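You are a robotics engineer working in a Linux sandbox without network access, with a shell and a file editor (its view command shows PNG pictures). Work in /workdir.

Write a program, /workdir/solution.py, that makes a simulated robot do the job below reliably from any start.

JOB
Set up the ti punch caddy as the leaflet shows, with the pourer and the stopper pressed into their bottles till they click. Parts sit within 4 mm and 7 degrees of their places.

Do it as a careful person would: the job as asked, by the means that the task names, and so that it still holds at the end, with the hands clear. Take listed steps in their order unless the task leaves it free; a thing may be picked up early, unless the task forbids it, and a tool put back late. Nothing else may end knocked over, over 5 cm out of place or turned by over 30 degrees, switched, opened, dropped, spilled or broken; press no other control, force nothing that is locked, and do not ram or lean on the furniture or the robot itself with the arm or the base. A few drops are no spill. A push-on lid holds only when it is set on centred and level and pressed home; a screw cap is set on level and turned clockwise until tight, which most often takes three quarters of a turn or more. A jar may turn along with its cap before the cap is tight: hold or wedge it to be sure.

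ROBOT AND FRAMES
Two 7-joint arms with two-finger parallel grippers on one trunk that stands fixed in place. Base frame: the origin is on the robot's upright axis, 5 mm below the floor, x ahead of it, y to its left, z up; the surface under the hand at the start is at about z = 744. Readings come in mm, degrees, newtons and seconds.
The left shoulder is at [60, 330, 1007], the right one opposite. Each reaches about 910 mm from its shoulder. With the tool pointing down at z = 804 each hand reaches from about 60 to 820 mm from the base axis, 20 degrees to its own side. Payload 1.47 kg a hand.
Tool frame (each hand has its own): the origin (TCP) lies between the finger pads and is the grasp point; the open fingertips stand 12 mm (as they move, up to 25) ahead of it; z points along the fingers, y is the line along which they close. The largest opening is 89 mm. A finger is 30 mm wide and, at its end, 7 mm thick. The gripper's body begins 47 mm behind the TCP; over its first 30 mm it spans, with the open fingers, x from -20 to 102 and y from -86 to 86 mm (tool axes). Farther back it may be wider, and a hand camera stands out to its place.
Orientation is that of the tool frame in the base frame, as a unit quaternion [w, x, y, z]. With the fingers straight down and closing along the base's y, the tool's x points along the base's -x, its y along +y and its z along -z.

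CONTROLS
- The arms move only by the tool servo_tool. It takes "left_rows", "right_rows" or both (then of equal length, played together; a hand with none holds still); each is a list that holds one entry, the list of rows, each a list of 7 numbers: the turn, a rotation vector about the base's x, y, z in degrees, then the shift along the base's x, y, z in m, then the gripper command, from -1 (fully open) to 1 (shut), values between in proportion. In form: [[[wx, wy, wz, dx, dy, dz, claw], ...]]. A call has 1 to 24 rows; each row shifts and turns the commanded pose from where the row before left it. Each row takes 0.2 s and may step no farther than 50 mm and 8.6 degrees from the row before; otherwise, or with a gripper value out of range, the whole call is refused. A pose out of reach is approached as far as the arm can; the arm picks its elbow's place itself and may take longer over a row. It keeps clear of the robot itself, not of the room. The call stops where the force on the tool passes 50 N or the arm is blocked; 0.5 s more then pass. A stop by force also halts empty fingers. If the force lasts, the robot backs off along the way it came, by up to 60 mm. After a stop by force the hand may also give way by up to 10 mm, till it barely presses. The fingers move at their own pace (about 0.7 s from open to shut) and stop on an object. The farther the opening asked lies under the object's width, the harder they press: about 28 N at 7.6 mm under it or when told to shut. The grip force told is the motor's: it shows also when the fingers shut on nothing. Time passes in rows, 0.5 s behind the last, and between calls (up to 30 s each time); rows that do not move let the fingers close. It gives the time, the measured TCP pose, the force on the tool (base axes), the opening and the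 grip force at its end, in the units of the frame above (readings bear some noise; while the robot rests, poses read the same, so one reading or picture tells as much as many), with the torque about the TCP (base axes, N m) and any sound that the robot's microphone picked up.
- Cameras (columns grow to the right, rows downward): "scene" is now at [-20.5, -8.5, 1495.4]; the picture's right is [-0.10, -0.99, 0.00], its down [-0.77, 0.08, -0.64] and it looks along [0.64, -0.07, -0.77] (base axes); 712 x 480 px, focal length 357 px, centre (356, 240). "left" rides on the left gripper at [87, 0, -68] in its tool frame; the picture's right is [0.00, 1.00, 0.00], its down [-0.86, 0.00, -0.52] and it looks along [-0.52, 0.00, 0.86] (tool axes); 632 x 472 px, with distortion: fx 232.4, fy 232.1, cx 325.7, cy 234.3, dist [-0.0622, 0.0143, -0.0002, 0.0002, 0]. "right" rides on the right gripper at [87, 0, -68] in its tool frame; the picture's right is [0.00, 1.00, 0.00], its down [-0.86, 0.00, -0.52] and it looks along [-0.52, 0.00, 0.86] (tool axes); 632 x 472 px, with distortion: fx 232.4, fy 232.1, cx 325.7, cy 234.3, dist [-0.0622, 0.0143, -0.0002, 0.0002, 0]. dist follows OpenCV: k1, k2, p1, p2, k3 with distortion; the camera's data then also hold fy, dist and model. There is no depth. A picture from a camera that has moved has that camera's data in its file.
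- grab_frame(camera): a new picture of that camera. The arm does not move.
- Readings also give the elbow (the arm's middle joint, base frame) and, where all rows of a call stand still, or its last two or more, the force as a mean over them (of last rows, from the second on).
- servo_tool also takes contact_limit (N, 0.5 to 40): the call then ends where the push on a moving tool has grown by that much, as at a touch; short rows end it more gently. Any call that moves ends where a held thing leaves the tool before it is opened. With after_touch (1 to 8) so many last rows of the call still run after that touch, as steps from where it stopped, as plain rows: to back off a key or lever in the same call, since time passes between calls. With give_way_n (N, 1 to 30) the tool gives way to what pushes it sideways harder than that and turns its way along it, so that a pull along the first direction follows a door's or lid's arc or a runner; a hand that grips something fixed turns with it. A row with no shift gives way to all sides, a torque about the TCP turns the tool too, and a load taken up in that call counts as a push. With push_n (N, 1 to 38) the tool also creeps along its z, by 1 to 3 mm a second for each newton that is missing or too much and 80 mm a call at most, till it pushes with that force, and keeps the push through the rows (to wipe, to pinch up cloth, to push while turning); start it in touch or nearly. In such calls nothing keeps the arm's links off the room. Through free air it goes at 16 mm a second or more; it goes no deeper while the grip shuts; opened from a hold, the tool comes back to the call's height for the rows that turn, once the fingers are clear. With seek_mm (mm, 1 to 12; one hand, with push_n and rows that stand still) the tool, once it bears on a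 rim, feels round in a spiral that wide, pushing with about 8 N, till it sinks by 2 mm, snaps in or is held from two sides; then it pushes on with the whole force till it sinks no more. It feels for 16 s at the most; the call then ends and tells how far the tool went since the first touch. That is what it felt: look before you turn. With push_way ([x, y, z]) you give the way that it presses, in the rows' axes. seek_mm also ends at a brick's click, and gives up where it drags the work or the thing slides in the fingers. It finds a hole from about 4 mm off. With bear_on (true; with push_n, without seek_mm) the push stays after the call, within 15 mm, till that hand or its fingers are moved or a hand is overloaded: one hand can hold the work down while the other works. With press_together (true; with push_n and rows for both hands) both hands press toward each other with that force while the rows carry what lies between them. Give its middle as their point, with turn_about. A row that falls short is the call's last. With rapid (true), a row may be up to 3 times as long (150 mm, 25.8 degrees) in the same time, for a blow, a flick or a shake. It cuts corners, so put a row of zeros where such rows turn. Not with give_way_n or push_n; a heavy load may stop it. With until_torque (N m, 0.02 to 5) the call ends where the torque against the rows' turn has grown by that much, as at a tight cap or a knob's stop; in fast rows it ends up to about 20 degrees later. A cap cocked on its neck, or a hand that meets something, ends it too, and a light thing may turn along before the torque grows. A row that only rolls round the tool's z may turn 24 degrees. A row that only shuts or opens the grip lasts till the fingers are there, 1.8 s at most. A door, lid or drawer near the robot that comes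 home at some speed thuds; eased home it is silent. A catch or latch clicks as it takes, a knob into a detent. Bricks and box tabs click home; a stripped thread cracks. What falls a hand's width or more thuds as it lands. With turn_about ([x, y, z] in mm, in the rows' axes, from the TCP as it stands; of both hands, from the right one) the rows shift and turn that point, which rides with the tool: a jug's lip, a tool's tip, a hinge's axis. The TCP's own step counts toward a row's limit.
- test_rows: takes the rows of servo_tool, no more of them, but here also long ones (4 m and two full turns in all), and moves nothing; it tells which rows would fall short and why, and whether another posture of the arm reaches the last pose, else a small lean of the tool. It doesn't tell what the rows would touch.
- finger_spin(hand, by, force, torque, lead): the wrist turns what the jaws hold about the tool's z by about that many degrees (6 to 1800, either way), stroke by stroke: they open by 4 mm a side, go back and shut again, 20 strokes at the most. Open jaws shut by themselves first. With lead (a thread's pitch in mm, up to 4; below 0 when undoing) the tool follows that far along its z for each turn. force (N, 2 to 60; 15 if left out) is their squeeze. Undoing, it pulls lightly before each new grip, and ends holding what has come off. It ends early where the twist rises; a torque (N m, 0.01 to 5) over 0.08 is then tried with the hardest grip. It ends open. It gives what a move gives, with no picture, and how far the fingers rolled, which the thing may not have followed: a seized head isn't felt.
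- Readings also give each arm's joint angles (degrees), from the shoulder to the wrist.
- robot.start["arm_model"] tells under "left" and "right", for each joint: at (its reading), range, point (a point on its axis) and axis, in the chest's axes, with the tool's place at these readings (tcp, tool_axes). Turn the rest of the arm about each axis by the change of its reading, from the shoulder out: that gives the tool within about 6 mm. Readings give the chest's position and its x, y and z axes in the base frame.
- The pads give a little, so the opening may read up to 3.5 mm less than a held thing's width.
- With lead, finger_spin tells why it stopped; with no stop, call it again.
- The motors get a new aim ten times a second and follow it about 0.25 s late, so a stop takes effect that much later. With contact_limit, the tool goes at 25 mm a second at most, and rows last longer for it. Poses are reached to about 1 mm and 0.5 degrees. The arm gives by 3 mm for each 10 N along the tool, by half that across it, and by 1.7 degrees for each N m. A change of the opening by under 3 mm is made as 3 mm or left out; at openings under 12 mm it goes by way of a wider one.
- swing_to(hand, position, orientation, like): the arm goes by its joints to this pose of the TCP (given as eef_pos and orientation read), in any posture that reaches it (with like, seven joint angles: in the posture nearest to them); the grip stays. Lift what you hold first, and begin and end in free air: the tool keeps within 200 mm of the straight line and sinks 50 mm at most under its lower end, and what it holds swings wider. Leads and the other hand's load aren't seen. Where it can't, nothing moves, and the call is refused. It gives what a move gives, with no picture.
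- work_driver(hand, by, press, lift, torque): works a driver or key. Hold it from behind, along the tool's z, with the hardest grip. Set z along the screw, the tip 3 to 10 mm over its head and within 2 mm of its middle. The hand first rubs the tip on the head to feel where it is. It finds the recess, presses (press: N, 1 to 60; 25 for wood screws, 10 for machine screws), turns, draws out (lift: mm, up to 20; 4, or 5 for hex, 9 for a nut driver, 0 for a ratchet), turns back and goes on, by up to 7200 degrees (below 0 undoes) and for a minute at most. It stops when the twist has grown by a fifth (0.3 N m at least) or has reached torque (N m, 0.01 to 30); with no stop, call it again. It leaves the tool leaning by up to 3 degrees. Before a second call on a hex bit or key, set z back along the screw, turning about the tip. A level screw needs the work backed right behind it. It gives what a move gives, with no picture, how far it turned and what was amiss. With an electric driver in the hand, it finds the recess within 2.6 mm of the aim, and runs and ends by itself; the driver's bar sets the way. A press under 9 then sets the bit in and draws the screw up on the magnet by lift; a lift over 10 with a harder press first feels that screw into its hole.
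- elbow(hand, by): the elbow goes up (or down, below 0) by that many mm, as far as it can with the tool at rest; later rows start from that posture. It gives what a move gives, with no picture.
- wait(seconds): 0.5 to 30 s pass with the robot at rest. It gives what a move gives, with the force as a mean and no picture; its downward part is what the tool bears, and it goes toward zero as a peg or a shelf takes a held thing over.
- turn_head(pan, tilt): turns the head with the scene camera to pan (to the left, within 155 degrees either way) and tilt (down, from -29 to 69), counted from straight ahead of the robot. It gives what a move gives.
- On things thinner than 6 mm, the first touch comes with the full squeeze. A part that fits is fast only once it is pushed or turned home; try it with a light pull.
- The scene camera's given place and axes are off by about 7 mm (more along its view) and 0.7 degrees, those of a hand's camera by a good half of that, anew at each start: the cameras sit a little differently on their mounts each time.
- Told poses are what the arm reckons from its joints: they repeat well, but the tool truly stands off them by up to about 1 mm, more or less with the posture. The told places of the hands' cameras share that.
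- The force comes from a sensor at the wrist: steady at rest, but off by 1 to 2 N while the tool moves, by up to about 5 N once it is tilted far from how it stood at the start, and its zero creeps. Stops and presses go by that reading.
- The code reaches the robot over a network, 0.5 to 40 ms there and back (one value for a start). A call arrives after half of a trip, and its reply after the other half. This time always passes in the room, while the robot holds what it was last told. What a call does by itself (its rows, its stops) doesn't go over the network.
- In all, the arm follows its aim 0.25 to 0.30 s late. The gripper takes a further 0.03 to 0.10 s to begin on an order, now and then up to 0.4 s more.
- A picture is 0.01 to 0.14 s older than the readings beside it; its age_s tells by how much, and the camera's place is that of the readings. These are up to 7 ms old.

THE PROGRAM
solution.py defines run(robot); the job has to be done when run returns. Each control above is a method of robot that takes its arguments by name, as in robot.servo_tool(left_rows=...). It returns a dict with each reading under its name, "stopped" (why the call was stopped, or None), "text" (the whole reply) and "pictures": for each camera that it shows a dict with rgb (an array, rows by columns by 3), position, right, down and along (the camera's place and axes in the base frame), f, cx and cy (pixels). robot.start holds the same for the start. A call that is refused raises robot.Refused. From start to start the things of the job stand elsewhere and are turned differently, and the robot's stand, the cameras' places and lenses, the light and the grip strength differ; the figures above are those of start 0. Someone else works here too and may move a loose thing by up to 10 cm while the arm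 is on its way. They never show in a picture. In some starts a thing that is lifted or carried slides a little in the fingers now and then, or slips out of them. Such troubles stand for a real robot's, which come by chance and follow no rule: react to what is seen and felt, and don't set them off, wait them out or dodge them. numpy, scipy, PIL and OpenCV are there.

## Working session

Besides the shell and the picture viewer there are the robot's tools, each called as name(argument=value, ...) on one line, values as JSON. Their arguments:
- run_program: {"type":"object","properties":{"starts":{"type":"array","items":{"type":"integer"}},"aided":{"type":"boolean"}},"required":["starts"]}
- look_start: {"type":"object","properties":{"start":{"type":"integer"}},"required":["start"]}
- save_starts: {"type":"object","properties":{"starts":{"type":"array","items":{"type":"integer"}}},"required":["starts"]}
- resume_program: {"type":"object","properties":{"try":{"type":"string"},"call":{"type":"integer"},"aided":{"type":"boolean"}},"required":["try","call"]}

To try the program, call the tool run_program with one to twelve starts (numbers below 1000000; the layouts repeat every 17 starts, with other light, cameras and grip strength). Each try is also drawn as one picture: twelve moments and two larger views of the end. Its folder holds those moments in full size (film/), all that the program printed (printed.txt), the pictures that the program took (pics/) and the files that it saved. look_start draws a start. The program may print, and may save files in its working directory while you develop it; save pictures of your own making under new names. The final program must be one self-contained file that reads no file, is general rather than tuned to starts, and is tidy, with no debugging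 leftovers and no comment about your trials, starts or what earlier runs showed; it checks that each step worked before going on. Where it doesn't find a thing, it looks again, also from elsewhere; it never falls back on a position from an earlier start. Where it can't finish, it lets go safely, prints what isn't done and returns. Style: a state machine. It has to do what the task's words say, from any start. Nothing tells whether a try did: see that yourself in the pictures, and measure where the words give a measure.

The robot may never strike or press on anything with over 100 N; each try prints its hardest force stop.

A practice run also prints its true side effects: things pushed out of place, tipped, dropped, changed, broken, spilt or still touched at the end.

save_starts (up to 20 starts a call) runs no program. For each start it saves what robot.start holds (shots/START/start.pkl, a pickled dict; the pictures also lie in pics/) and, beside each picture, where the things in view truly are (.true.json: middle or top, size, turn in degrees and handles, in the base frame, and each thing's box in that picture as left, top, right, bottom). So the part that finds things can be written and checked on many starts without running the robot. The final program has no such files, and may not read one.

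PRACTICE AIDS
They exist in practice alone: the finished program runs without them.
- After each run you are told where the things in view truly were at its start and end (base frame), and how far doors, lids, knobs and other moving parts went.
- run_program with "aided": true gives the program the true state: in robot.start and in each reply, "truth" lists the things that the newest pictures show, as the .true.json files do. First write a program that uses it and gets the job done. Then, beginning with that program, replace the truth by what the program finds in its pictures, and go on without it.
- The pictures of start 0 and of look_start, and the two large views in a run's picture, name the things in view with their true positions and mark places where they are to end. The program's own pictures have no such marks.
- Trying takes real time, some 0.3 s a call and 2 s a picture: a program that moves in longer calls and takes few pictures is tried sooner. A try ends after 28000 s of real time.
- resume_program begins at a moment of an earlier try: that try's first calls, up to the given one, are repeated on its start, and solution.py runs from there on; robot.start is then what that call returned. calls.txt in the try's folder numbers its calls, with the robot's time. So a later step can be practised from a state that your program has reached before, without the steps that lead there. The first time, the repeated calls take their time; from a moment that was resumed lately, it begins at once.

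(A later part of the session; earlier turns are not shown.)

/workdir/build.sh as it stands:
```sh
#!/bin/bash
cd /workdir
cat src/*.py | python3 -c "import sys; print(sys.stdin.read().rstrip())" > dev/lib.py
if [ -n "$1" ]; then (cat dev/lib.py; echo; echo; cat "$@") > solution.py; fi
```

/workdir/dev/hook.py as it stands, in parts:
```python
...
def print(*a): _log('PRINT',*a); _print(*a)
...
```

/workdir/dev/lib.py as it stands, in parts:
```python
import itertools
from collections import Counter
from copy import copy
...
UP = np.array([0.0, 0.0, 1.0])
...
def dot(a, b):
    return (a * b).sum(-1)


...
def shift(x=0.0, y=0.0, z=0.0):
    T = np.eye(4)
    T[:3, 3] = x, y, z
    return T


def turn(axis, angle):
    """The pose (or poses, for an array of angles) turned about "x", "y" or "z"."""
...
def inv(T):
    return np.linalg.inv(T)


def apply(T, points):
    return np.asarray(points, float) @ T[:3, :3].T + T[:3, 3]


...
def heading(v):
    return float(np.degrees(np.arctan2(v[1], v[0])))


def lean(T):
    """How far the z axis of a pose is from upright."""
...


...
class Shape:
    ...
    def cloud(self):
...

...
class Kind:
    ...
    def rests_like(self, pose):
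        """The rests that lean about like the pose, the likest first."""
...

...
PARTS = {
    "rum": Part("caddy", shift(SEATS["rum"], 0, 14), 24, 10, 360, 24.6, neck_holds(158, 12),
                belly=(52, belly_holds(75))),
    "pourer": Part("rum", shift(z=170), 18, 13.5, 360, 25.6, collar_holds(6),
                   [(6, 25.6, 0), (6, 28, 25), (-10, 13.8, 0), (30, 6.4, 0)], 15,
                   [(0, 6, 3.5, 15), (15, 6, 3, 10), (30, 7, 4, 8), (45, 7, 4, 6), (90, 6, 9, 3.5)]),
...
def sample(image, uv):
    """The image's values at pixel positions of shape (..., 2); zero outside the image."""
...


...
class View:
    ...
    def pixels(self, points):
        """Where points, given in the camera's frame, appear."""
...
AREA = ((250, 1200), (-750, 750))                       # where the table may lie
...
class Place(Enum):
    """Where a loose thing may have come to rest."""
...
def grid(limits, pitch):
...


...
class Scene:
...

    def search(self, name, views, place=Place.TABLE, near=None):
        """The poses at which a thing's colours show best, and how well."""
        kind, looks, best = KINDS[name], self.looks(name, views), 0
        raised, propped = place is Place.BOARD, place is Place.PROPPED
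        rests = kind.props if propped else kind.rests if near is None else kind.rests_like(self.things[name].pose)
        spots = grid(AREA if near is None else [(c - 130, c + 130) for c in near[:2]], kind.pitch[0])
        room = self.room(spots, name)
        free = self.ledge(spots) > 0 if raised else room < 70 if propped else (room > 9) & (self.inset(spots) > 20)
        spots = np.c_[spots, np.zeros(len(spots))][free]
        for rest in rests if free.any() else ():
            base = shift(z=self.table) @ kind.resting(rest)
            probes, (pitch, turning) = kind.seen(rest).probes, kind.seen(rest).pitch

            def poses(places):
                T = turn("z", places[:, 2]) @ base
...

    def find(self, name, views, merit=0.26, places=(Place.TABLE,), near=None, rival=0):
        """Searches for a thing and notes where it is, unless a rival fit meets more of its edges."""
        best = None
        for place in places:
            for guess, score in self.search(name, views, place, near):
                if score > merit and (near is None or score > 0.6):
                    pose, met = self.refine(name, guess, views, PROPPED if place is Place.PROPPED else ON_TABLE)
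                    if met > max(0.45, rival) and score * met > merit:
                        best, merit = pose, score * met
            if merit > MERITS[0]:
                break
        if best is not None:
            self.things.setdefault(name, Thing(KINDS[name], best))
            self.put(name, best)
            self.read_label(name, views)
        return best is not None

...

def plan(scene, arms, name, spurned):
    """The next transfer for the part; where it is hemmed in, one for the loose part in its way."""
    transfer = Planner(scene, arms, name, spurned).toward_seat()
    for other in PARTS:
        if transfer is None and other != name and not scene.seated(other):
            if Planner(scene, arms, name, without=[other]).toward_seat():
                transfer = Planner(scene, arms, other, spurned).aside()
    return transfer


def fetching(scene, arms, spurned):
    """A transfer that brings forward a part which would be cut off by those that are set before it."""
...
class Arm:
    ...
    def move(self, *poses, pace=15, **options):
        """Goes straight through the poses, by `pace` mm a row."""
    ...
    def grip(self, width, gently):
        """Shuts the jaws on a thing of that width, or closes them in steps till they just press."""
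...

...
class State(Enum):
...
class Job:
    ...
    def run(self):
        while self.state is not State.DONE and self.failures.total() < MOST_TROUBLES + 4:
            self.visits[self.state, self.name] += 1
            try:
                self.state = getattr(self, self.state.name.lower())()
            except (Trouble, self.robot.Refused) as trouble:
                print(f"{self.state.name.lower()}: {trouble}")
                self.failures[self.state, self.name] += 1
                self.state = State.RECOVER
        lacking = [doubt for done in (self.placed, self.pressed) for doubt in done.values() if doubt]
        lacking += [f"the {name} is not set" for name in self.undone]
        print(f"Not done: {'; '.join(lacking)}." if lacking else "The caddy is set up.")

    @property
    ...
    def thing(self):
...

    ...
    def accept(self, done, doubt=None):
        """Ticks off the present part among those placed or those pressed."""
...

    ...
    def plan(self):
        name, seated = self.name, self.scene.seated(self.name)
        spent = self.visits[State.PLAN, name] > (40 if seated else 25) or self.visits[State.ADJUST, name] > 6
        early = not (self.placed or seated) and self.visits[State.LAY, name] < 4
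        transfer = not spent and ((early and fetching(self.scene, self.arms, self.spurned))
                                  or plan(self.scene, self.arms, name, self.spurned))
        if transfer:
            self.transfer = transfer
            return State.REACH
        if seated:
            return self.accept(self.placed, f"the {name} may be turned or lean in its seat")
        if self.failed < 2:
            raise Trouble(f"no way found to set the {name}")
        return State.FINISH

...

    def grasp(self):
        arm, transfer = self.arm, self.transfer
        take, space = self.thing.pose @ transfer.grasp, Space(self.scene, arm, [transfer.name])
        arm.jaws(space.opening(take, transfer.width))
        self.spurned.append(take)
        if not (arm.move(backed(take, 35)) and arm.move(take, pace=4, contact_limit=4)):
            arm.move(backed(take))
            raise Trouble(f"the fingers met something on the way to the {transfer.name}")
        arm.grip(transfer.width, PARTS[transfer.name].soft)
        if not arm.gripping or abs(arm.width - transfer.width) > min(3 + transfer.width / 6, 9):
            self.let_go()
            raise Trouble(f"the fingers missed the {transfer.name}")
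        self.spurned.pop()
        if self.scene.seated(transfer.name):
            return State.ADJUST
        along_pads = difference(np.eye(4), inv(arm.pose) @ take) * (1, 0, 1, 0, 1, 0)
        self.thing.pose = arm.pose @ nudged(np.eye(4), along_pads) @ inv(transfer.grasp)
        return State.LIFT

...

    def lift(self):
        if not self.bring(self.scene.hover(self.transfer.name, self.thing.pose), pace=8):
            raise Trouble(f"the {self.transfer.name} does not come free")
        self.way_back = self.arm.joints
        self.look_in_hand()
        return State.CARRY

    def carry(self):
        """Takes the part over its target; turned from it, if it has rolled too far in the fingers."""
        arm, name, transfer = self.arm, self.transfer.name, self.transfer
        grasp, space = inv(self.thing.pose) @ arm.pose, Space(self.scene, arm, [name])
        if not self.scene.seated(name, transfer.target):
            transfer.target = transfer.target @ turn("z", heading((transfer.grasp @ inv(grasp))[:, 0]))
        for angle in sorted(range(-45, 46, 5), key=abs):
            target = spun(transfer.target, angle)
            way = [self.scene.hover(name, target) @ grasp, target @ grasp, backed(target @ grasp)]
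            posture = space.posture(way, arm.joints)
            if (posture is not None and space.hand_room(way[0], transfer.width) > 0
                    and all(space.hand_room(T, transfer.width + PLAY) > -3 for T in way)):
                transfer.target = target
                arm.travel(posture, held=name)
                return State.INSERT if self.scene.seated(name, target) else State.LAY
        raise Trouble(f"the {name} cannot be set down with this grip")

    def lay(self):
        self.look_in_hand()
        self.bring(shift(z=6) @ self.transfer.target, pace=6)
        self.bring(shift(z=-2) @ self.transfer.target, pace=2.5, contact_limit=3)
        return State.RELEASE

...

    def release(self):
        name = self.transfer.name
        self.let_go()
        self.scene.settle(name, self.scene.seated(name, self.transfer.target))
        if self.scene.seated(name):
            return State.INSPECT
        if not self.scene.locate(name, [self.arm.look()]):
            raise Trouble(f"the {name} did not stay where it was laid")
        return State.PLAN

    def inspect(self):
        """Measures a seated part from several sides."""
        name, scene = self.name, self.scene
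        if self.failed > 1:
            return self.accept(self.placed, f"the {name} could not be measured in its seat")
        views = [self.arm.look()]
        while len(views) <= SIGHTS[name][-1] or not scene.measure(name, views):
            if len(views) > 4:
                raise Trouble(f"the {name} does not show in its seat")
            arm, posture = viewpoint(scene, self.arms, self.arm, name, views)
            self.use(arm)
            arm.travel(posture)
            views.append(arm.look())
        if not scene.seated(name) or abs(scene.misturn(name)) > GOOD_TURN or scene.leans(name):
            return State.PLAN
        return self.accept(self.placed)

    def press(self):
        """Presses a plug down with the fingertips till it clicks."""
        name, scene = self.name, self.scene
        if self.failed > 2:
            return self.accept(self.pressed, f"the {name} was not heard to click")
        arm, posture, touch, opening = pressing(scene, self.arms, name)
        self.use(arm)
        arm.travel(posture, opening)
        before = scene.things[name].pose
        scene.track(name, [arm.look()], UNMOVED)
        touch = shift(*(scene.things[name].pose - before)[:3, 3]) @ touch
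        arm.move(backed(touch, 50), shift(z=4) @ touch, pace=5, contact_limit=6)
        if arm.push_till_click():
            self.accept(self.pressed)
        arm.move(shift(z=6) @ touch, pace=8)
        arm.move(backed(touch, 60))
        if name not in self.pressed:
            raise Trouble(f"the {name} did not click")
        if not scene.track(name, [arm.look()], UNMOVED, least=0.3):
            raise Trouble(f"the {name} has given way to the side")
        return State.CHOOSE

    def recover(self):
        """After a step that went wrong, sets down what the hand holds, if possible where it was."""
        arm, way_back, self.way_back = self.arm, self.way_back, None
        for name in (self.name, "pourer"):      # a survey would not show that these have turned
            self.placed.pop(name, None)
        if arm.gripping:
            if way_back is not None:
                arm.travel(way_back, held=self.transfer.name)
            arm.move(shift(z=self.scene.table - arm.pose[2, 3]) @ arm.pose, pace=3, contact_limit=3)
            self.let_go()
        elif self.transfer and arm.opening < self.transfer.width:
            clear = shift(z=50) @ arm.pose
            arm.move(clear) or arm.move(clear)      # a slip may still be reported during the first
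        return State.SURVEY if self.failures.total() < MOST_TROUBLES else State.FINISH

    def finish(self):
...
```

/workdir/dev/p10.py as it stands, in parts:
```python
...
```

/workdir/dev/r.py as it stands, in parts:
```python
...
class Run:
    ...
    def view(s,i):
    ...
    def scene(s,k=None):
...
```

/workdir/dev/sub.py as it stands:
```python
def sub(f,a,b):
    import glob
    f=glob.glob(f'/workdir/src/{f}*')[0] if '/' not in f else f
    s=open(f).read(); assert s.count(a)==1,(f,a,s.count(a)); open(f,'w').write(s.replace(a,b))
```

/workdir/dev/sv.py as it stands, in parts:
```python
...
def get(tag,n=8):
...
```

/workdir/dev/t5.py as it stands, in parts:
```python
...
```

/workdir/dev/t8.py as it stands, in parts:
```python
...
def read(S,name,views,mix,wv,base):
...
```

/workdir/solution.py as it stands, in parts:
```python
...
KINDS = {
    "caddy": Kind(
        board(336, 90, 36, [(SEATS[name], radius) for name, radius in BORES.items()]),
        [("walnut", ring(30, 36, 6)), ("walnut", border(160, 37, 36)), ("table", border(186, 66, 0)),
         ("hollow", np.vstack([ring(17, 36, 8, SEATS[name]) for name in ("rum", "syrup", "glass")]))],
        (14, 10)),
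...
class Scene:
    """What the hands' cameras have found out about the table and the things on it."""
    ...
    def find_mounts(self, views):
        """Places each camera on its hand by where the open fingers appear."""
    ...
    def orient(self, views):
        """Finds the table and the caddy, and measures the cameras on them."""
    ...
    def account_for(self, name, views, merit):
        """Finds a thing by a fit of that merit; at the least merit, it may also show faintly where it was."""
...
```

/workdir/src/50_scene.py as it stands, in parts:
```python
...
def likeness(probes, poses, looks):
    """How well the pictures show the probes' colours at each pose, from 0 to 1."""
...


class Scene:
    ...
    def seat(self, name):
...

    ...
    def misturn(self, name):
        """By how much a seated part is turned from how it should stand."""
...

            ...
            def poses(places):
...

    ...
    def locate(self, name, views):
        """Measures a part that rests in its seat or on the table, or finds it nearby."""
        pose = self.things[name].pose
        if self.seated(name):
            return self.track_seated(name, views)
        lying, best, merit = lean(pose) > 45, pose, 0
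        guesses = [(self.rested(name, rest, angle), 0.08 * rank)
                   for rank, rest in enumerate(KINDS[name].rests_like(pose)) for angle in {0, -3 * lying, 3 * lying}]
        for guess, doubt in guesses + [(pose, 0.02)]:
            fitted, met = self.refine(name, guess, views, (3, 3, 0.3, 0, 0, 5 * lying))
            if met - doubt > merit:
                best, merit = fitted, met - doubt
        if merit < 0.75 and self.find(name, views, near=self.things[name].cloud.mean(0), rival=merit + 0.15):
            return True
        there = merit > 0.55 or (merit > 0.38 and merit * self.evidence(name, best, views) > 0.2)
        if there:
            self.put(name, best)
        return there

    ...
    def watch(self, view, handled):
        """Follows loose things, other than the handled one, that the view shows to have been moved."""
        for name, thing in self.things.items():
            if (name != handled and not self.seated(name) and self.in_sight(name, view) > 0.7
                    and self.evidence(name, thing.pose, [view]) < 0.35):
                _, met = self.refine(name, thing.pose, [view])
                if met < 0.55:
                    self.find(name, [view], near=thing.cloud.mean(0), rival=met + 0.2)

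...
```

```bash
cd /workdir && PYTHONPATH=dev python3 - <<'E'
from sub import sub
sub('10','''import itertools
from collections''','''"""Sets up the ti punch caddy: rum, pourer, syrup, stopper, lime, glass and swizzle stick, in that order.

The hands' cameras find each thing by its colours and measure it by its edges (View, Scene). A planner
picks a hand, a grip and a free route for each part, with a stop on the table where it needs a second
grip (Space, Planner). A state machine takes each part, measures it in the fingers, feels it into its
seat, measures it there, corrects it if need be, and presses the two plugs till they click (Job).
"""

import itertools
from collections''')
sub('50','''    def search(self, name, views, place=Place.TABLE, near=None):
        """The poses at which a thing's colours show best, and how well."""
''','''    def search(self, name, views, place=Place.TABLE, nearby=False):
        """The poses at which a thing's colours show best, and how well; anywhere, or near where it was."""
''')
sub('50','''        rests = kind.props if propped else kind.rests if near is None else kind.rests_like(self.things[name].pose)
        spots = grid(AREA if near is None else [(c - 130, c + 130) for c in near[:2]], kind.pitch[0])
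''','''        rests = kind.props if propped else kind.rests_like(self.things[name].pose) if nearby else kind.rests
        area = [(c - 130, c + 130) for c in self.things[name].cloud.mean(0)[:2]] if nearby else AREA
        spots = grid(area, kind.pitch[0])
''')
sub('50','places=(Place.TABLE,), near=None, rival=0','places=(Place.TABLE,), nearby=False, rival=0')
sub('50','self.search(name, views, place, near):','self.search(name, views, place, nearby):')
sub('50','(near is None or score > 0.6)','(score > 0.6 or not nearby)')
sub('50','near=self.things[name].cloud.mean(0), rival','nearby=True, rival')
sub('50','near=thing.cloud.mean(0), rival','nearby=True, rival')
sub('80','''        lacking = [doubt for done in (self.placed, self.pressed) for doubt in done.values() if doubt]
        lacking += [f"the {name} is not set" for name in self.undone]
        print(f"Not done: {'; '.join(lacking)}." if lacking else "The caddy is set up.")
''','''        lacking = [f"the {name} {self.shortfall(name)}" for name in PARTS if self.shortfall(name)]
        print(f"Not done: {'; '.join(lacking)}." if lacking else "The caddy is set up.")

    def shortfall(self, name):
        """What is undone or in doubt about a part, if anything."""
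        if not self.scene.seated(name):
            return "is not in its seat"
        if PARTS[name].cap and name not in self.pressed:
            return "is not pressed home"
        return self.placed.get(name, "is not checked in its seat") or self.pressed.get(name)
''')
sub('80','''        name, seated = self.name, self.scene.seated(self.name)
        spent = self.visits[State.PLAN, name] > (40 if seated else 25) or self.visits[State.ADJUST, name] > 6
        early = not (self.placed or seated) and self.visits[State.LAY, name] < 4
        transfer = not spent and ((early and fetching(self.scene, self.arms, self.spurned))
                                  or plan(self.scene, self.arms, name, self.spurned))
        if transfer:
            self.transfer = transfer
            return State.REACH
        if seated:
            return self.accept(self.placed, f"the {name} may be turned or lean in its seat")
''','''        """Finds the next transfer; while the caddy is empty, first those of parts that it would cut off."""
        name, seated, transfer = self.name, self.scene.seated(self.name), None
        if self.visits[State.PLAN, name] <= (40 if seated else 25) and self.visits[State.ADJUST, name] <= 6:
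            if not (self.placed or seated) and self.visits[State.LAY, name] < 4:
                transfer = fetching(self.scene, self.arms, self.spurned)
            transfer = transfer or next_transfer(self.scene, self.arms, name, self.spurned)
        if transfer:
            self.transfer = transfer
            return State.REACH
        if seated:
            return self.accept(self.placed, "may be turned or lean in its seat")
''')
sub('60','def plan(scene, arms, name, spurned):','def next_transfer(scene, arms, name, spurned):')
sub('80','f"the {name} could not be measured in its seat"','"could not be measured in its seat"')
sub('80','f"the {name} was not heard to click"','"was not heard to click"')
sub('80','''            clear = shift(z=50) @ arm.pose
            arm.move(clear) or arm.move(clear)      # a slip may still be reported during the first
''','''            clear = shift(z=50) @ arm.pose
            if not arm.move(clear):             # the report of a slip may end the first move
                arm.move(clear)
''')
sub('80','''        if not self.scene.seated(name, transfer.target):
            transfer.target = transfer.target @ turn("z", heading((transfer.grasp @ inv(grasp))[:, 0]))
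''','''        if not self.scene.seated(name, transfer.target):
            roll = heading((transfer.grasp @ inv(grasp))[:, 0])
            transfer.target = transfer.target @ turn("z", roll)
''')
sub('80','''    def grasp(self):
''','''    def grasp(self):
        """Goes in, closes the jaws, and checks by their width that they have the part."""
''')
sub('80','''    def lift(self):
''','''    def lift(self):
        """Raises the part clear of what it rests on, and sees that it came along."""
''')
sub('80','''    def lay(self):
''','''    def lay(self):
        """Sets the part down on the table, to wait for another grip."""
''')
sub('80','''    def release(self):
''','''    def release(self):
        """Opens the jaws and backs away; a part on the table is seen to have stayed there."""
''')
E
sed -i 's/\bplan(S/next_transfer(S/g' dev/p9.py dev/p10.py; grep -n "plan(" dev/behind.py dev/p9.py dev/drop.py | head; ./build.sh dev/hook.py; python3 -m pyflakes dev/lib.py 2>&1 | head; awk 'length>120' dev/lib.py | head; python3 - <<'E'
import re,ast,collections
s=open('/workdir/dev/lib.py').read()
names=collections.Counter(re.findall(r'[A-Za-z_]\w*',s))
for n in ast.walk(ast.parse(s)):
    if isinstance(n,(ast.FunctionDef,ast.ClassDef)) and names[n.name]<2: print('unused',n.name)
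    if isinstance(n,ast.Name) and isinstance(n.ctx,ast.Store) and names[n.id]<2: print('unused',n.id)
    if isinstance(n,ast.alias) and names[n.asname or n.name]<2: print('unused',n.name)
E
```

```text
dev/behind.py:22:def _plan(s): return State.CHOOSE if _PRE else _plan0(s)
python3.13: No module named pyflakes
unused choose
unused plan
unused adjust
unused lift
unused carry
unused lay
unused insert
unused release
unused inspect
unused recover
unused finish
```

run_program(starts=[510,511,512,513,514,515,516,517,518], aided=false)

```text
start 510: the simulator could not run this start; take another

start 511: the program ran to its end; ended at 676 s after 442 calls; force stops 0; side effects: none; picture: runs/044_start511/film.png
truly, at the start (base frame, mm): punch caddy middle [746.0, 390.0, 755.0], turned 100.0 degrees; small rum bottle middle [412.0, 433.0, 821.0], turned 120.0 degrees; small syrup bottle middle [911.0, 149.0, 798.0], turned -131.0 degrees; serving lime middle [551.0, 130.0, 748.0], turned 6.0 degrees; small punch glass middle [403.0, 329.0, 771.0], turned 4.0 degrees; forked swizzle stick middle [715.0, 141.0, 744.0], turned -12.0 degrees; rum pourer middle [492.0, 577.0, 748.0], turned -132.0 degrees; syrup stopper middle [631.0, 365.0, 748.0], turned -122.0 degrees; drying block middle [524.0, 293.0, 751.0], turned -82.0 degrees
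truly, at the end (base frame, mm): punch caddy middle [746.0, 390.0, 755.0], turned 100.0 degrees; small rum bottle middle [767.0, 270.0, 835.0], turned 102.0 degrees; small syrup bottle middle [754.0, 344.0, 816.0], turned 101.0 degrees; serving lime middle [742.0, 412.0, 781.0], turned 114.0 degrees; small punch glass middle [729.0, 479.0, 795.0], turned 23.0 degrees; forked swizzle stick middle [722.0, 534.0, 841.0], turned -45.0 degrees; rum pourer middle [767.0, 269.0, 942.0], turned 99.0 degrees; syrup stopper middle [754.0, 344.0, 878.0], turned -172.0 degrees; drying block middle [524.0, 293.0, 751.0], turned -82.0 degrees
reach: the stopper is no longer there
The caddy is set up.
time 675 calls 442 pics 84 cpu 167

start 512: the program ran to its end; ended at 619 s after 410 calls; force stops 0; side effects: none; picture: runs/044_start512/film.png
truly, at the start (base frame, mm): punch caddy middle [754.0, 233.0, 751.0], turned -107.0 degrees; small rum bottle middle [716.0, 466.0, 817.0], turned -29.0 degrees; small syrup bottle middle [782.0, -97.0, 794.0], turned -103.0 degrees; serving lime middle [674.0, -85.0, 744.0], turned 31.0 degrees; small punch glass middle [587.0, 500.0, 767.0], turned -148.0 degrees; forked swizzle stick middle [567.0, 55.0, 740.0], turned -39.0 degrees; rum pourer middle [630.0, 59.0, 744.0], turned -58.0 degrees; syrup stopper middle [519.0, 64.0, 744.0], turned -88.0 degrees; drying block middle [588.0, 210.0, 747.0], turned -80.0 degrees
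truly, at the end (base frame, mm): punch caddy middle [754.0, 233.0, 751.0], turned -107.0 degrees; small rum bottle middle [789.0, 349.0, 831.0], turned -109.0 degrees; small syrup bottle middle [768.0, 278.0, 812.0], turned -106.0 degrees; serving lime middle [747.0, 213.0, 777.0], turned 121.0 degrees; small punch glass middle [727.0, 146.0, 791.0], turned -174.0 degrees; forked swizzle stick middle [713.0, 94.0, 837.0], turned -36.0 degrees; rum pourer middle [789.0, 350.0, 938.0], turned -108.0 degrees; syrup stopper middle [768.0, 278.0, 874.0], turned 168.0 degrees; drying block middle [588.0, 210.0, 747.0], turned -80.0 degrees
The caddy is set up.
time 619 calls 410 pics 74 cpu 145

start 513: the program ran to its end; ended at 921 s after 589 calls; force stops 0; side effects: none; picture: runs/044_start513/film.png
truly, at the start (base frame, mm): punch caddy middle [675.0, 57.0, 761.0], turned -94.0 degrees; small rum bottle middle [705.0, 321.0, 827.0], turned 154.0 degrees; small syrup bottle middle [509.0, -133.0, 805.0], turned -99.0 degrees; serving lime middle [614.0, -255.0, 754.0], turned 93.0 degrees; small punch glass middle [522.0, 252.0, 777.0], turned 145.0 degrees; forked swizzle stick middle [407.0, 151.0, 751.0], turned 11.0 degrees; rum pourer middle [755.0, -120.0, 755.0], turned 40.0 degrees; syrup stopper middle [587.0, -61.0, 754.0], turned 77.0 degrees; drying block middle [543.0, 70.0, 757.0], turned -87.0 degrees
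truly, at the end (base frame, mm): punch caddy middle [675.0, 57.0, 761.0], turned -94.0 degrees; small rum bottle middle [684.0, 178.0, 841.0], turned -90.0 degrees; small syrup bottle middle [678.0, 105.0, 823.0], turned -96.0 degrees; serving lime middle [673.0, 37.0, 787.0], turned 126.0 degrees; small punch glass middle [668.0, -32.0, 801.0], turned 112.0 degrees; forked swizzle stick middle [664.0, -86.0, 847.0], turned 122.0 degrees; rum pourer middle [684.0, 179.0, 948.0], turned -95.0 degrees; syrup stopper middle [678.0, 105.0, 885.0], turned -169.0 degrees
grasp: the fingers missed the glass
The caddy is set up.
time 921 calls 589 pics 100 cpu 224

start 514: the simulator could not run this start; take another

start 515: the program ran to its end; ended at 716 s after 491 calls; force stops 0; side effects: none; picture: runs/044_start515/film.png
truly, at the start (base frame, mm): punch caddy middle [742.0, 46.0, 767.0], turned -95.0 degrees; small rum bottle middle [848.0, 77.0, 833.0], turned 34.0 degrees; small syrup bottle middle [715.0, -193.0, 811.0], turned 154.0 degrees; serving lime middle [557.0, 80.0, 760.0], turned 144.0 degrees; small punch glass middle [746.0, 319.0, 783.0], turned 96.0 degrees; forked swizzle stick middle [557.0, -125.0, 757.0], turned 158.0 degrees; rum pourer middle [592.0, -262.0, 760.0], turned 100.0 degrees; syrup stopper middle [581.0, -167.0, 760.0], turned 148.0 degrees; drying block middle [632.0, 21.0, 763.0], turned -94.0 degrees
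truly, at the end (base frame, mm): punch caddy middle [742.0, 46.0, 767.0], turned -95.0 degrees; small rum bottle middle [752.0, 167.0, 847.0], turned -95.0 degrees; small syrup bottle middle [746.0, 94.0, 829.0], turned -94.0 degrees; serving lime middle [740.0, 26.0, 793.0], turned 179.0 degrees; small punch glass middle [733.0, -43.0, 807.0], turned 74.0 degrees; forked swizzle stick middle [731.0, -98.0, 853.0], turned 48.0 degrees; rum pourer middle [752.0, 168.0, 954.0], turned -95.0 degrees; syrup stopper middle [746.0, 94.0, 891.0], turned -139.0 degrees
The caddy is set up.
time 716 calls 491 pics 74 cpu 133

start 516: the program ran to its end; ended at 568 s after 380 calls; force stops 0; side effects: none; picture: runs/044_start516/film.png
truly, at the start (base frame, mm): punch caddy middle [637.0, 8.0, 752.0], turned -90.0 degrees; small rum bottle middle [770.0, 56.0, 818.0], turned -57.0 degrees; small syrup bottle middle [641.0, -301.0, 796.0], turned -129.0 degrees; serving lime middle [719.0, -318.0, 745.0], turned -92.0 degrees; small punch glass middle [756.0, 297.0, 768.0], turned 176.0 degrees; forked swizzle stick middle [756.0, -170.0, 742.0], turned -70.0 degrees; rum pourer middle [454.0, -74.0, 746.0], turned -123.0 degrees; syrup stopper middle [471.0, -178.0, 745.0], turned 143.0 degrees; drying block middle [543.0, 0.0, 748.0], turned -89.0 degrees
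truly, at the end (base frame, mm): punch caddy middle [637.0, 8.0, 752.0], turned -90.0 degrees; small rum bottle middle [638.0, 130.0, 832.0], turned -90.0 degrees; small syrup bottle middle [637.0, 57.0, 814.0], turned -87.0 degrees; serving lime middle [637.0, -13.0, 778.0], turned -35.0 degrees; small punch glass middle [636.0, -81.0, 792.0], turned 133.0 degrees; forked swizzle stick middle [637.0, -134.0, 838.0], turned 56.0 degrees; rum pourer middle [638.0, 131.0, 939.0], turned -91.0 degrees; syrup stopper middle [637.0, 57.0, 876.0], turned -164.0 degrees
The caddy is set up.
time 568 calls 380 pics 67 cpu 112

start 517: the simulator could not run this start; take another

start 518: the simulator could not run this start; take another
```

```bash
cd /workdir && ls -d runs/044*; ls runs/044_start510 runs/044_start514 2>&1 | head; cat runs/044_start513/printed.txt; tail -3 runs/044_start513/calls.txt; ./N 511 "no longer there" 6 2; ./T 511 "no longer there" 8 0; ./T 513 "fingers missed" 14 2
```

```text
runs/044_start510
runs/044_start511
runs/044_start512
runs/044_start513
runs/044_start514
runs/044_start515
runs/044_start516
runs/044_start517
runs/044_start518
runs/044_start510:
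pics
printed.txt
solution.py

runs/044_start514:
pics
printed.txt
solution.py
grasp: the fingers missed the glass
The caddy is set up.
time 921 calls 589 pics 100 cpu 224
587 919.5 s swing_to
588 920.7 s wait
589 920.9 s grab_frame
[188 277s] plan stopper left cost 0.4 w 23.6 57/0 > -35/90 [631.1 365.5 747.1] [753.8 343.5 878.4]
[188 277s] REACH stopper
[189 279s] servo l [0. 0. 0.] p [730.6 504.4 856.3] f [1.5 -0.8 -0.6] w 38.5 g 0 
[190 282s] swing l 0.0 p [678.0 432.0 855.4] f [0.9 -0.3 -0.2] w 38.5 g 0 
[191 285s] swing l 0.0 p [638.7 377.0 817.9] f [0.3 0.0 0.4] w 38.5 g 0 
[193 286s] find stopper False {'nearby': True 'rival': 0.15}
[193 286s] PRINT reach: the stopper is no longer there
[193 286s] RECOVER stopper
[193 286s] SURVEY stopper
[189 279s] servo l [0. 0. 0.] p [730.6 504.4 856.3] f [1.5 -0.8 -0.6] w 38.5 g 0 
[190 282s] swing l 0.0 p [678.0 432.0 855.4] f [0.9 -0.3 -0.2] w 38.5 g 0 
[191 285s] swing l 0.0 p [638.7 377.0 817.9] f [0.3 0.0 0.4] w 38.5 g 0 
[193 286s] fit 110 stopper [33] d [-0. -0. 0. -0. 0. 0.] met 0.00 ev 0.01 
[193 286s] fit 111 stopper [33] d [-0.1 -0.1 0. -0. 0. -0. ] met 0.00 ev 0.01 
[193 286s] fit 112 stopper [33] d [-0. -0. 0. -0. 0. 0.] met 0.00 ev 0.01 
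[193 286s] fit 113 stopper [33] d [-0. -0. 0. -0. 0. 0.] met 0.00 ev 0.01 
[193 286s] find stopper False {'nearby': True 'rival': 0.15}
[193 286s] PRINT reach: the stopper is no longer there
[296 432s] REACH glass
[297 438s] swing r 0.0 p [445.9 -246.3 1018.5] f [0.0 0.2 -0.6] w 67.1 g 0 
[298 439s] swing r 1.0 p [420.2 -380.2 1109.9] f [-0.3 0.1 -0.6] w 67.1 g 0 
[299 442s] servo l [0. 0. 0.] p [420.0 379.9 1109.9] f [0.2 0.5 -1.0] w 71.5 g 0 
[300 444s] swing l 5.0 p [508.8 255.8 868.9] f [-0.2 0.6 -1.2] w 71.5 g 0 
[302 445s] fit 175 glass [49] d [-0.9 -0.1 0. 0. -0. 0. ] met 0.86 ev 0.83 
[302 445s] fit 176 glass [49] d [-0.9 -0.1 0. 0. -0. 0. ] met 0.86 ev 0.83 
[302 445s] GRASP glass
[303 447s] servo l [ 3.6 -1. -19.8] p [512.1 255.4 848.4] f [0.2 0.0 -0.8] w 71.9 g 0 
[304 449s] servo l [ 8.8 -2.3 -33.8] c4 p [521.0 252.8 814.7] f [0.1 0.3 -0.7] w 71.5 g 0 
[305 451s] servo l [0. 0. 0.] p [520.7 252.8 814.4] f [0.0 0.1 -0.5] w 0.0 g 22 
[306 453s] servo l [0. 0. 0.] p [520.7 252.8 814.4] f [0.1 0.0 -0.7] w 71.5 g 0 
[307 454s] servo l [-4.2 1.4 13.6] p [516.3 254.0 827.9] f [0.0 0.1 -1.0] w 71.5 g 0 
[308 455s] servo l [-10.7 2.9 37.6] p [505.2 256.8 865.9] f [0.1 0.3 -0.8] w 71.5 g 0 
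[308 455s] PRINT grasp: the fingers missed the glass
[308 455s] RECOVER glass
[308 455s] SURVEY glass
```

```bash
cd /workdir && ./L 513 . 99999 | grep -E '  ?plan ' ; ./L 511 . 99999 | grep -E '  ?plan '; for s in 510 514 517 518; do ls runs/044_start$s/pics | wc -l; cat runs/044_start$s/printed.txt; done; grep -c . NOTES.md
```

```text
[34 43s] plan rum left cost 0.4 w 24.6 -60/0 > 56/0 [705.9 321.5 742.1] [685.2 178.8 756.1]
[61 82s] plan pourer right cost 9.4 w 25.6 -47/-15 > -135/-15 [ 742.6 -103.3 754.7] [403.5 3.5 754.7]
[85 133s] plan pourer right cost 3.7 w 25.6 46/0 > 88/-90 [404.7 3.3 754.7] [684. 178.3 926.4]
[120 181s] plan pourer left cost 0.1 w 25.6 -14/15 > 2/15 [684.1 178.3 926.9] [683.6 178.3 926.4]
[175 259s] plan syrup right cost 0.1 w 22.2 30/15 > 34/15 [ 510. -132.7 742.1] [677.4 103.9 760.3]
[209 306s] plan stopper left cost 2.9 w 23.6 -102/0 > 11/90 [588.2 -59.9 753.9] [678.8 106. 884.7]
[261 382s] plan lime right cost 0.3 w 51 15/30 > 50/30 [ 615.5 -255.1 742.1] [673.7 36.6 775.1]
[296 432s] plan glass left cost 0.1 w 56 -15/15 > -27/15 [523.4 252.2 742.1] [668.5 -32.3 766.3]
[362 540s] plan glass left cost 0.1 w 56 -0/15 > -28/15 [599.9 312.4 742.1] [669.5 -32. 766. ]
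[384 574s] plan stick right cost 0.6 w 7 11/12 > -58/-75 [503.2 169.2 746.5] [663.5 -87.1 749.1]
[414 620s] plan stick left cost 1.0 w 7 -29/58 > -30/60 [663.4 -87. 749.4] [663.5 -87.1 749.1]
[438 663s] plan stick right cost 1.0 w 7 15/62 > 18/60 [665.7 -87.3 750.1] [663.5 -87.1 749.1]
[461 706s] plan stick right cost 1.2 w 7 31/62 > 30/60 [664.9 -86.5 749.4] [663.5 -87.1 749.1]
[484 745s] plan stick left cost 1.1 w 7 -31/62 > -31/60 [665.1 -87.9 749.4] [663.5 -87.1 749.1]
[507 787s] plan stick right cost 0.8 w 7 15/60 > 19/60 [664.7 -88. 749.9] [663.5 -87.1 749.1]
[531 830s] plan stick right cost 0.9 w 7 15/62 > 15/60 [665.2 -87.6 749.6] [663.5 -87.1 749.1]
[34 43s] plan rum left cost 0.1 w 24.6 15/15 > -3/15 [411.9 433.4 735.3] [767.2 271.1 749.3]
[59 79s] plan pourer left cost 0.9 w 25.6 139/0 > -48/90 [508.3 562.4 747.9] [766.7 270. 919.3]
[125 177s] plan syrup left cost 4.8 w 22.2 0/45 > -82/45 [911.1 148.9 735.3] [753.3 343.6 753.3]
[154 224s] plan syrup left cost 0.6 w 22.2 84/0 > 59/0 [754.7 343.6 753.5] [753.9 343.7 753.3]
[188 277s] plan stopper left cost 0.4 w 23.6 57/0 > -35/90 [631.1 365.5 747.1] [753.8 343.5 878.4]
[233 351s] plan stopper left cost 0.6 w 23.6 -99/-15 > -5/75 [634.2 284.8 747.1] [754.2 344.2 878.3]
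[281 418s] plan lime left cost 0.3 w 51 150/-15 > -101/-15 [551.3 130.4 735.3] [742.6 412.1 768.2]
[315 470s] plan glass left cost 0.0 w 56 -0/0 > 18/0 [403.5 329.2 735.3] [730.2 479.4 759.7]
[336 501s] plan stick left cost 1.4 w 7 -12/3 > -44/90 [620.2 161.5 739.4] [719.7 533.7 742.8]
[364 545s] plan stick left cost 1.1 w 7 16/61 > 13/60 [722.1 533.5 742.6] [721.7 534. 742.9]
[387 587s] plan stick left cost 0.9 w 7 14/58 > 16/60 [720.6 533.1 743.1] [721.7 534. 742.9]
26
26
26
26
24
```

```bash
cd /workdir && free -m; cat /sys/fs/cgroup/memory.max /sys/fs/cgroup/memory.events 2>/dev/null; ls -la --time-style=full-iso runs/044_start510/pics | tail -4; ls -la --time-style=full-iso runs/044_start51[0-8]/printed.txt runs/044_start51[0-8]/solution.py; cat > dev/mem.py <<'E'
from sv import *
import resource
rss=lambda:resource.getrusage(0).ru_maxrss//1024
C,V,T=get(sys.argv[1]); print('loaded',rss()); S=Scene(); S.cameras=C
S.find_mounts(V); print('mounts',rss())
S.orient(V); print('orient',rss())
for n in KINDS: t=time.process_time(); print(n,S.account_for(n,V,0.47),rss(),round(time.process_time()-t,1))
E
cd dev; python3 mem.py 044_start513
```

```text
               total        used        free      shared  buff/cache   available
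Mem:            3984         335        3594          13         286        3648
Swap:              0           0           0
-rw-r--r-- 1 agent agent    279 1970-01-01 00:00:00.000000000 +0000 037_right.json
-rw-r--r-- 1 agent agent 435848 1970-01-01 00:00:00.000000000 +0000 037_right.png
-rw-r--r-- 1 agent agent    276 1970-01-01 00:00:00.000000000 +0000 040_right.json
-rw-r--r-- 1 agent agent 412013 1970-01-01 00:00:00.000000000 +0000 040_right.png
-rw-r--r-- 1 agent agent      0 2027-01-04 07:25:38.584902140 +0000 runs/044_start510/printed.txt
-rw-r--r-- 1 agent agent 105076 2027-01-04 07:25:38.300712857 +0000 runs/044_start510/solution.py
-rw-r--r-- 1 agent agent     94 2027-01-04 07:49:53.343942043 +0000 runs/044_start511/printed.txt
-rw-r--r-- 1 agent agent 105076 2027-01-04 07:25:52.120422511 +0000 runs/044_start511/solution.py
-rw-r--r-- 1 agent agent     56 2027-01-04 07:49:11.479940277 +0000 runs/044_start512/printed.txt
-rw-r--r-- 1 agent agent 105076 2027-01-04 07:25:51.761554645 +0000 runs/044_start512/solution.py
-rw-r--r-- 1 agent agent     93 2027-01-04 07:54:21.399953349 +0000 runs/044_start513/printed.txt
-rw-r--r-- 1 agent agent 105076 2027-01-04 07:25:53.383937295 +0000 runs/044_start513/solution.py
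-rw-r--r-- 1 agent agent      0 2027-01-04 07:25:38.354937986 +0000 runs/044_start514/printed.txt
-rw-r--r-- 1 agent agent 105076 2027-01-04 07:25:38.069678732 +0000 runs/044_start514/solution.py
-rw-r--r-- 1 agent agent     56 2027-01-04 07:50:46.667944292 +0000 runs/044_start515/printed.txt
-rw-r--r-- 1 agent agent 105076 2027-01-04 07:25:52.878511674 +0000 runs/044_start515/solution.py
-rw-r--r-- 1 agent agent     56 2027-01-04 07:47:41.895936499 +0000 runs/044_start516/printed.txt
-rw-r--r-- 1 agent agent 105076 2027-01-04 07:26:05.917395580 +0000 runs/044_start516/solution.py
-rw-r--r-- 1 agent agent      0 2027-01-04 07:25:38.455880678 +0000 runs/044_start517/printed.txt
-rw-r--r-- 1 agent agent 105076 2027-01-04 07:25:38.192445689 +0000 runs/044_start517/solution.py
-rw-r--r-- 1 agent agent      0 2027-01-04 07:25:38.725248100 +0000 runs/044_start518/printed.txt
-rw-r--r-- 1 agent agent 105076 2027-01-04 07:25:38.418278981 +0000 runs/044_start518/solution.py
loaded 129
mounts 265
orient 265
caddy True 265 1.4
leaflet True 268 0.9
block True 349 1.4
rum True 360 2.7
syrup True 382 2.6
lime True 382 0.8
stopper True 415 1.5
pourer True 501 3.5
stick True 501 3.1
glass True 625 4.4
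```

```bash
cd /workdir && cat > dev/st.py <<'E'
from r import *
import re
for tag in sys.argv[1:]:
    R=Run(tag); L=open(R.d+'/log.txt').read().split('\n'); print(tag)
    for i,l in enumerate(L):
        if 'INSPECT stick' in l:
            seg=[]
            for k in L[i+1:]:
                if re.search(r'\] [A-Z]+ ',k): end=k; break
                seg.append(k)
            ks=[int(re.search(r'fit (\d+)',k)[1]) for k in seg if re.search(r'fit \d+ stick',k)][-114:]
            if not ks: print('  none'); continue
            k=max(ks,key=lambda k:R.F[k][5][1]); S=R.scene(k); P=R.F[k][5][0]; S.things['stick'].pose=P
            tr=R.V[R.F[k][2][-1]][4].get('forked swizzle stick'); loc=inv(S.seat('stick'))@P
            print('  ',k,R.F[k][2],f'met {R.F[k][5][1]:.2f} misturn {S.misturn("stick"):.1f} lean {lean(P):.1f} foot',loc[:3,3].round(1),'mid',apply(loc,97*UP)[:2].round(1),'top',apply(loc,190*UP)[:2].round(1),end.split('] ')[1],tr and (tr['centre'],tr['yaw'],tr['tilt']))
E
cd dev; python3 st.py 511 512 513 515 516
```

```text
511
   259 [66, 67] met 0.75 misturn 2.0 lean 2.2 foot [-0.5 -0.4 -0.2] mid [-3.7  1.7] top [-6.8  3.6] PLAN stick None
   436 [69, 70] met 0.84 misturn -1.1 lean 2.0 foot [-0.7  1.2  0.3] mid [ 1.6 -1.3] top [ 3.9 -3.6] PLAN stick None
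   552 [72, 73] met 0.83 misturn -0.6 lean 0.8 foot [-0.2  0.8  0.2] mid [ 0.6 -0.2] top [ 1.3 -1.3] CHOOSE stick None
512
   298 [56, 57] met 0.81 misturn 0.5 lean 2.7 foot [-0.5 -0.2  0.4] mid [ 3.9 -1.6] top [ 8. -3.] PLAN stick None
   462 [59, 60] met 0.89 misturn -2.3 lean 2.1 foot [ 0.4 -1.   0.3] mid [-1.4  2.1] top [-3.1  5.1] PLAN stick None
   578 [62, 63] met 0.90 misturn -0.8 lean 0.2 foot [-0.7 -1.3  0.3] mid [-0.7 -1. ] top [-0.7 -0.7] CHOOSE stick None
513
   316 [70, 71] met 0.69 misturn 0.2 lean 2.3 foot [-0.1 -0.1  0.3] mid [3.4 1.6] top [6.7 3.2] PLAN stick None
   493 [73, 74] met 0.90 misturn -3.5 lean 2.5 foot [-0.   2.2  1. ] mid [-0.1 -2.1] top [-0.1 -6.2] PLAN stick None
   726 [76, 77] met 0.68 misturn -0.0 lean 2.8 foot [-0.8  1.3  0.3] mid [4.  0.8] top [8.6 0.2] PLAN stick None
   964 [79, 80] met 0.76 misturn 0.7 lean 2.6 foot [0.6 1.7 0.2] mid [-3.6  0.5] top [-7.6 -0.7] PLAN stick None
   1141 [82, 83] met 0.87 misturn -3.6 lean 0.2 foot [0.8 1.2 0.8] mid [0.9 1.5] top [0.9 1.9] PLAN stick None
   1379 [85, 86] met 0.72 misturn 0.1 lean 1.8 foot [0.3 1.7 0.5] mid [ 1.  -1.3] top [ 1.7 -4.2] PLAN stick None
   1617 [88, 89] met 0.71 misturn 0.1 lean 0.2 foot [-0.4  1.5  0.3] mid [-0.4  1.1] top [-0.5  0.7] CHOOSE stick None
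515
   313 [59, 60] met 0.83 misturn 0.2 lean 2.4 foot [ 0.6 -0.8  0.5] mid [-1.6 -4.2] top [-3.7 -7.6] PLAN stick None
   434 [62, 63] met 0.85 misturn -0.6 lean 0.4 foot [ 0.1 -0.6  0.1] mid [ 0.8 -0.3] top [ 1.4 -0. ] CHOOSE stick None
516
   256 [55, 56] met 0.91 misturn 2.0 lean 1.4 foot [ 1.1 -0.1 -0.4] mid [-1.1 -1.1] top [-3.1 -2.1] CHOOSE stick None
```

```bash
cd /workdir && grep -n "colour(" src/*.py && PYTHONPATH=dev python3 - <<'E'
from sub import sub
sub('40','''    def colour(self, name):
        """How much each pixel is of that colour, from 0 to 1."""
        if name not in self.maps:
            if name.startswith("not "):
                found = 1 - self.colour(name[4:])
            elif name == "rim":
''','''    def colour_map(self, name):
        """How much each pixel is of that colour, from 0 to 255."""
        if name not in self.maps:
            if name == "rim":
''')
sub('40','''                found = np.maximum(found, 0.35 * self.colour("not table"))
            self.maps[name] = cv2.GaussianBlur(found, (0, 0), 0.7)
        return self.maps[name]
''','''                found = np.maximum(found, 0.35 * (1 - self.colour_map("table") / 255))
            self.maps[name] = cv2.convertScaleAbs(cv2.GaussianBlur(found, (0, 0), 0.7), alpha=255)
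        return self.maps[name]

    def colour(self, name, uv):
        """How much the picture is of that colour, or "not" of it, at these pixels; from 0 to 1."""
        share = sample(self.colour_map(name.removeprefix("not ")), uv) / 255
        return 1 - share if name.startswith("not ") else share
''')
sub('40','sample(self.colour(colour), across[:, 1:-1] + k * normal[:, None])','self.colour(colour, across[:, 1:-1] + k * normal[:, None])')
sub('50','dot(sample(view.colour(colour), uv), seen)','dot(view.colour(colour, uv), seen)')
sub('50','''                score = likeness(probes, poses(places), looks)
''','''                batches = np.array_split(places, 1 + len(places) // 1500)
                score = np.hstack([likeness(probes, poses(batch), looks) for batch in batches])
''')
sub('50','''            uv = view.pixels(points - shifts[:, None])
            image = np.log(np.mean([v.image for v in own], axis=0) + 10)
            contrast = np.linalg.norm(sample(image, uv + normal) - sample(image, uv - normal), axis=-1)
            camera.mount = camera.told @ shift(*shifts[np.minimum(contrast, 1).mean(1).argmax()])
''','''            image, scores = np.log(np.mean([v.image for v in own], axis=0) + 10), []
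            for batch in np.array_split(shifts, 12):
                uv = view.pixels(points - batch[:, None])
                contrast = np.linalg.norm(sample(image, uv + normal) - sample(image, uv - normal), axis=-1)
                scores.extend(np.minimum(contrast, 1).mean(1))
            camera.mount = camera.told @ shift(*shifts[np.argmax(scores)])
''')
E
./build.sh dev/hook.py; cd dev;  python3 mem.py 044_start513
```

```text
src/40_view.py:65:    def colour(self, name):
src/40_view.py:69:                found = 1 - self.colour(name[4:])
src/40_view.py:79:                found = np.maximum(found, 0.35 * self.colour("not table"))
src/40_view.py:126:            sides = [sample(self.colour(colour), across[:, 1:-1] + k * normal[:, None]) for k in (-2.5, 2.5)]
src/50_scene.py:40:        total, count = total + dot(sample(view.colour(colour), uv), seen), count + seen.sum(-1)
loaded 130
mounts 156
orient 196
caddy True 196 1.4
leaflet True 199 1.0
block True 203 1.3
rum True 211 2.7
syrup True 215 2.5
lime True 219 0.9
stopper True 246 1.5
pourer True 253 3.2
stick True 260 3.2
glass True 279 3.5
```

```bash
cd /workdir/dev && export OMP_NUM_THREADS=1 OPENBLAS_NUM_THREADS=1 && timeout 570 python3 sv.py 033 036 041 043 044 2>&1 | cut -c1-190
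```

```text
103 13s True cad 79/98 lea 96/84 blo 98/100 rum 80/89 SYRUP MISSING lim 98/99 sto 80/88 pou 80/72 sti 92/87 gla 82/82
102 13s True cad 77/96 lea 93/98 blo 97/97 rum 80/89 syr 80/78 lim 100/100 sto 86/85 pou 86/90 sti 95/86 gla 80/78
104 13s True cad 78/97 lea 87/93 blo 73/100 rum 74/77 syr 77/80 lim 100/99 sto 77/81 pou 83/71 sti 91/85 gla 79/79
105 20s True cad 77/97 lea 97/90 blo 98/96 rum 78/83 syr 65/77 lim 99/95 sto 82/76 pou 84/79 sti 91/77 GLASS MISSING
106 13s True cad 76/98 lea 92/96 blo 98/100 rum 76/86 syr 82/83 lim 100/100 sto 79/88 pou 86/85 sti 90/91 gla 77/77
108 13s True cad 72/98 lea 95/90 blo 98/100 rum 76/89 syr 70/80 lim 98/99 sto 88/86 pou 85/89 sti 92/92 gla 80/81
110 13s True cad 74/97 lea 79/93 blo 85/100 rum 77/90 syr 75/77 lim 98/99 sto 76/83 pou 85/73 sti 91/90 gla 76/83
111 13s True cad 78/98 lea 96/99 blo 99/100 rum 78/91 syr 74/86 lim 99/99 sto 82/88 pou 87/74 sti 93/93 gla 79/84
115 13s True cad 76/98 lea 94/85 blo 99/100 rum 76/91 syr 71/79 lim 100/99 sto 83/87 pou 81/72 sti 95/89 gla 79/81
116 13s True cad 75/97 lea 95/90 blo 99/100 rum 75/91 syr 72/83 lim 99/99 sto 95/80 pou 86/82 sti 94/89 gla 78/76
102 18s True cad 74/97 lea 93/95 blo 97/97 rum 81/89 syr 80/79 lim 100/100 sto 84/83 pou 83/86 sti 95/87 gla 80/78
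103 19s True cad 76/98 lea 95/87 blo 98/100 rum 81/87 SYRUP MISSING lim 98/98 sto 76/87 pou 80/76 sti 93/88 gla 81/81
106 18s True cad 76/98 lea 92/96 blo 98/100 rum 76/90 syr 82/82 lim 100/100 sto 76/86 pou 86/84 sti 91/89 gla 74/76
116 18s True cad 75/97 lea 95/91 blo 99/100 rum 75/89 syr 70/84 lim 99/99 sto 93/83 pou 87/83 sti 94/88 gla 79/81
201 18s True cad 76/98 lea 94/94 blo 99/100 rum 74/85 syr 72/78 lim 99/100 sto 91/78 pou 86/81 sti 93/85 gla 79/76
t50 17s True cad 72/96 lea 92/76 blo 98/100 rum 79/87 syr 72/76 lim 98/100 sto 79/86 pou 78/81 sti 94/86 gla 82/80
101 17s True cad 72/96 lea 89/82 blo 98/100 rum 80/84 syr 72/78 lim 97/99 sto 87/86 pou 80/75 sti 93/88 gla 84/81
349 17s True cad 78/98 lea 94/96 blo 99/100 rum 81/88 syr 70/84 lim 99/100 sto 79/88 pou 87/73 sti 94/90 gla 79/78
350 17s True cad 74/98 lea 94/91 blo 97/100 rum 80/94 syr 75/82 lim 99/100 sto 83/91 pou 82/87 sti 94/86 gla 78/81
374 17s True cad 75/99 lea 95/95 blo 97/99 rum 78/92 syr 70/81 lim 99/100 sto 87/85 pou 82/89 sti 94/86 gla 77/82
377 18s True cad 77/97 lea 92/93 blo 98/100 rum 84/94 syr 71/87 lim 99/98 sto 84/85 pou 84/79 sti 89/89 gla 82/76
t67 18s True cad 73/97 lea 92/94 blo 99/100 rum 77/90 syr 76/84 lim 100/100 sto 81/87 pou 87/75 sti 91/87 gla 80/74
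343 17s True cad 77/97 lea 95/94 blo 98/100 rum 85/90 syr 73/88 lim 99/99 sto 84/86 pou 82/73 sti 89/88 gla 83/77
351 17s True cad 75/98 lea 93/98 blo 97/99 rum 76/89 syr 76/84 lim 100/100 sto 77/82 pou 88/72 sti 92/86 gla 74/80
354 17s True cad 76/98 lea 95/88 blo 99/100 rum 73/86 syr 68/84 lim 99/98 sto 93/77 pou 87/81 sti 93/83 gla 77/75
384 18s True cad 71/98 lea 93/91 blo 97/100 rum 77/90 syr 77/78 lim 98/100 sto 79/84 pou 79/92 sti 95/84 gla 83/75
511 16s True cad 75/98 lea 92/93 blo 99/100 rum 67/92 syr 79/86 lim 99/100 sto 83/85 pou 81/90 sti 90/85 gla 75/85
512 17s True cad 78/97 lea 89/89 blo 96/100 rum 81/83 syr 80/84 lim 100/100 sto 82/89 pou 83/79 sti 91/84 gla 78/77
513 18s True cad 77/95 lea 95/92 blo 98/100 rum 85/91 syr 70/81 lim 100/100 sto 79/83 pou 82/73 sti 89/88 gla 81/73
515 18s True cad 72/98 lea 90/93 blo 99/100 rum 68/93 syr 76/82 lim 100/100 sto 86/81 pou 86/77 sti 95/87 gla 84/85
516 16s True cad 75/98 lea 92/91 blo 98/100 rum 76/86 syr 66/81 lim 98/100 sto 75/85 pou 84/88 sti 90/90 gla 80/77
```

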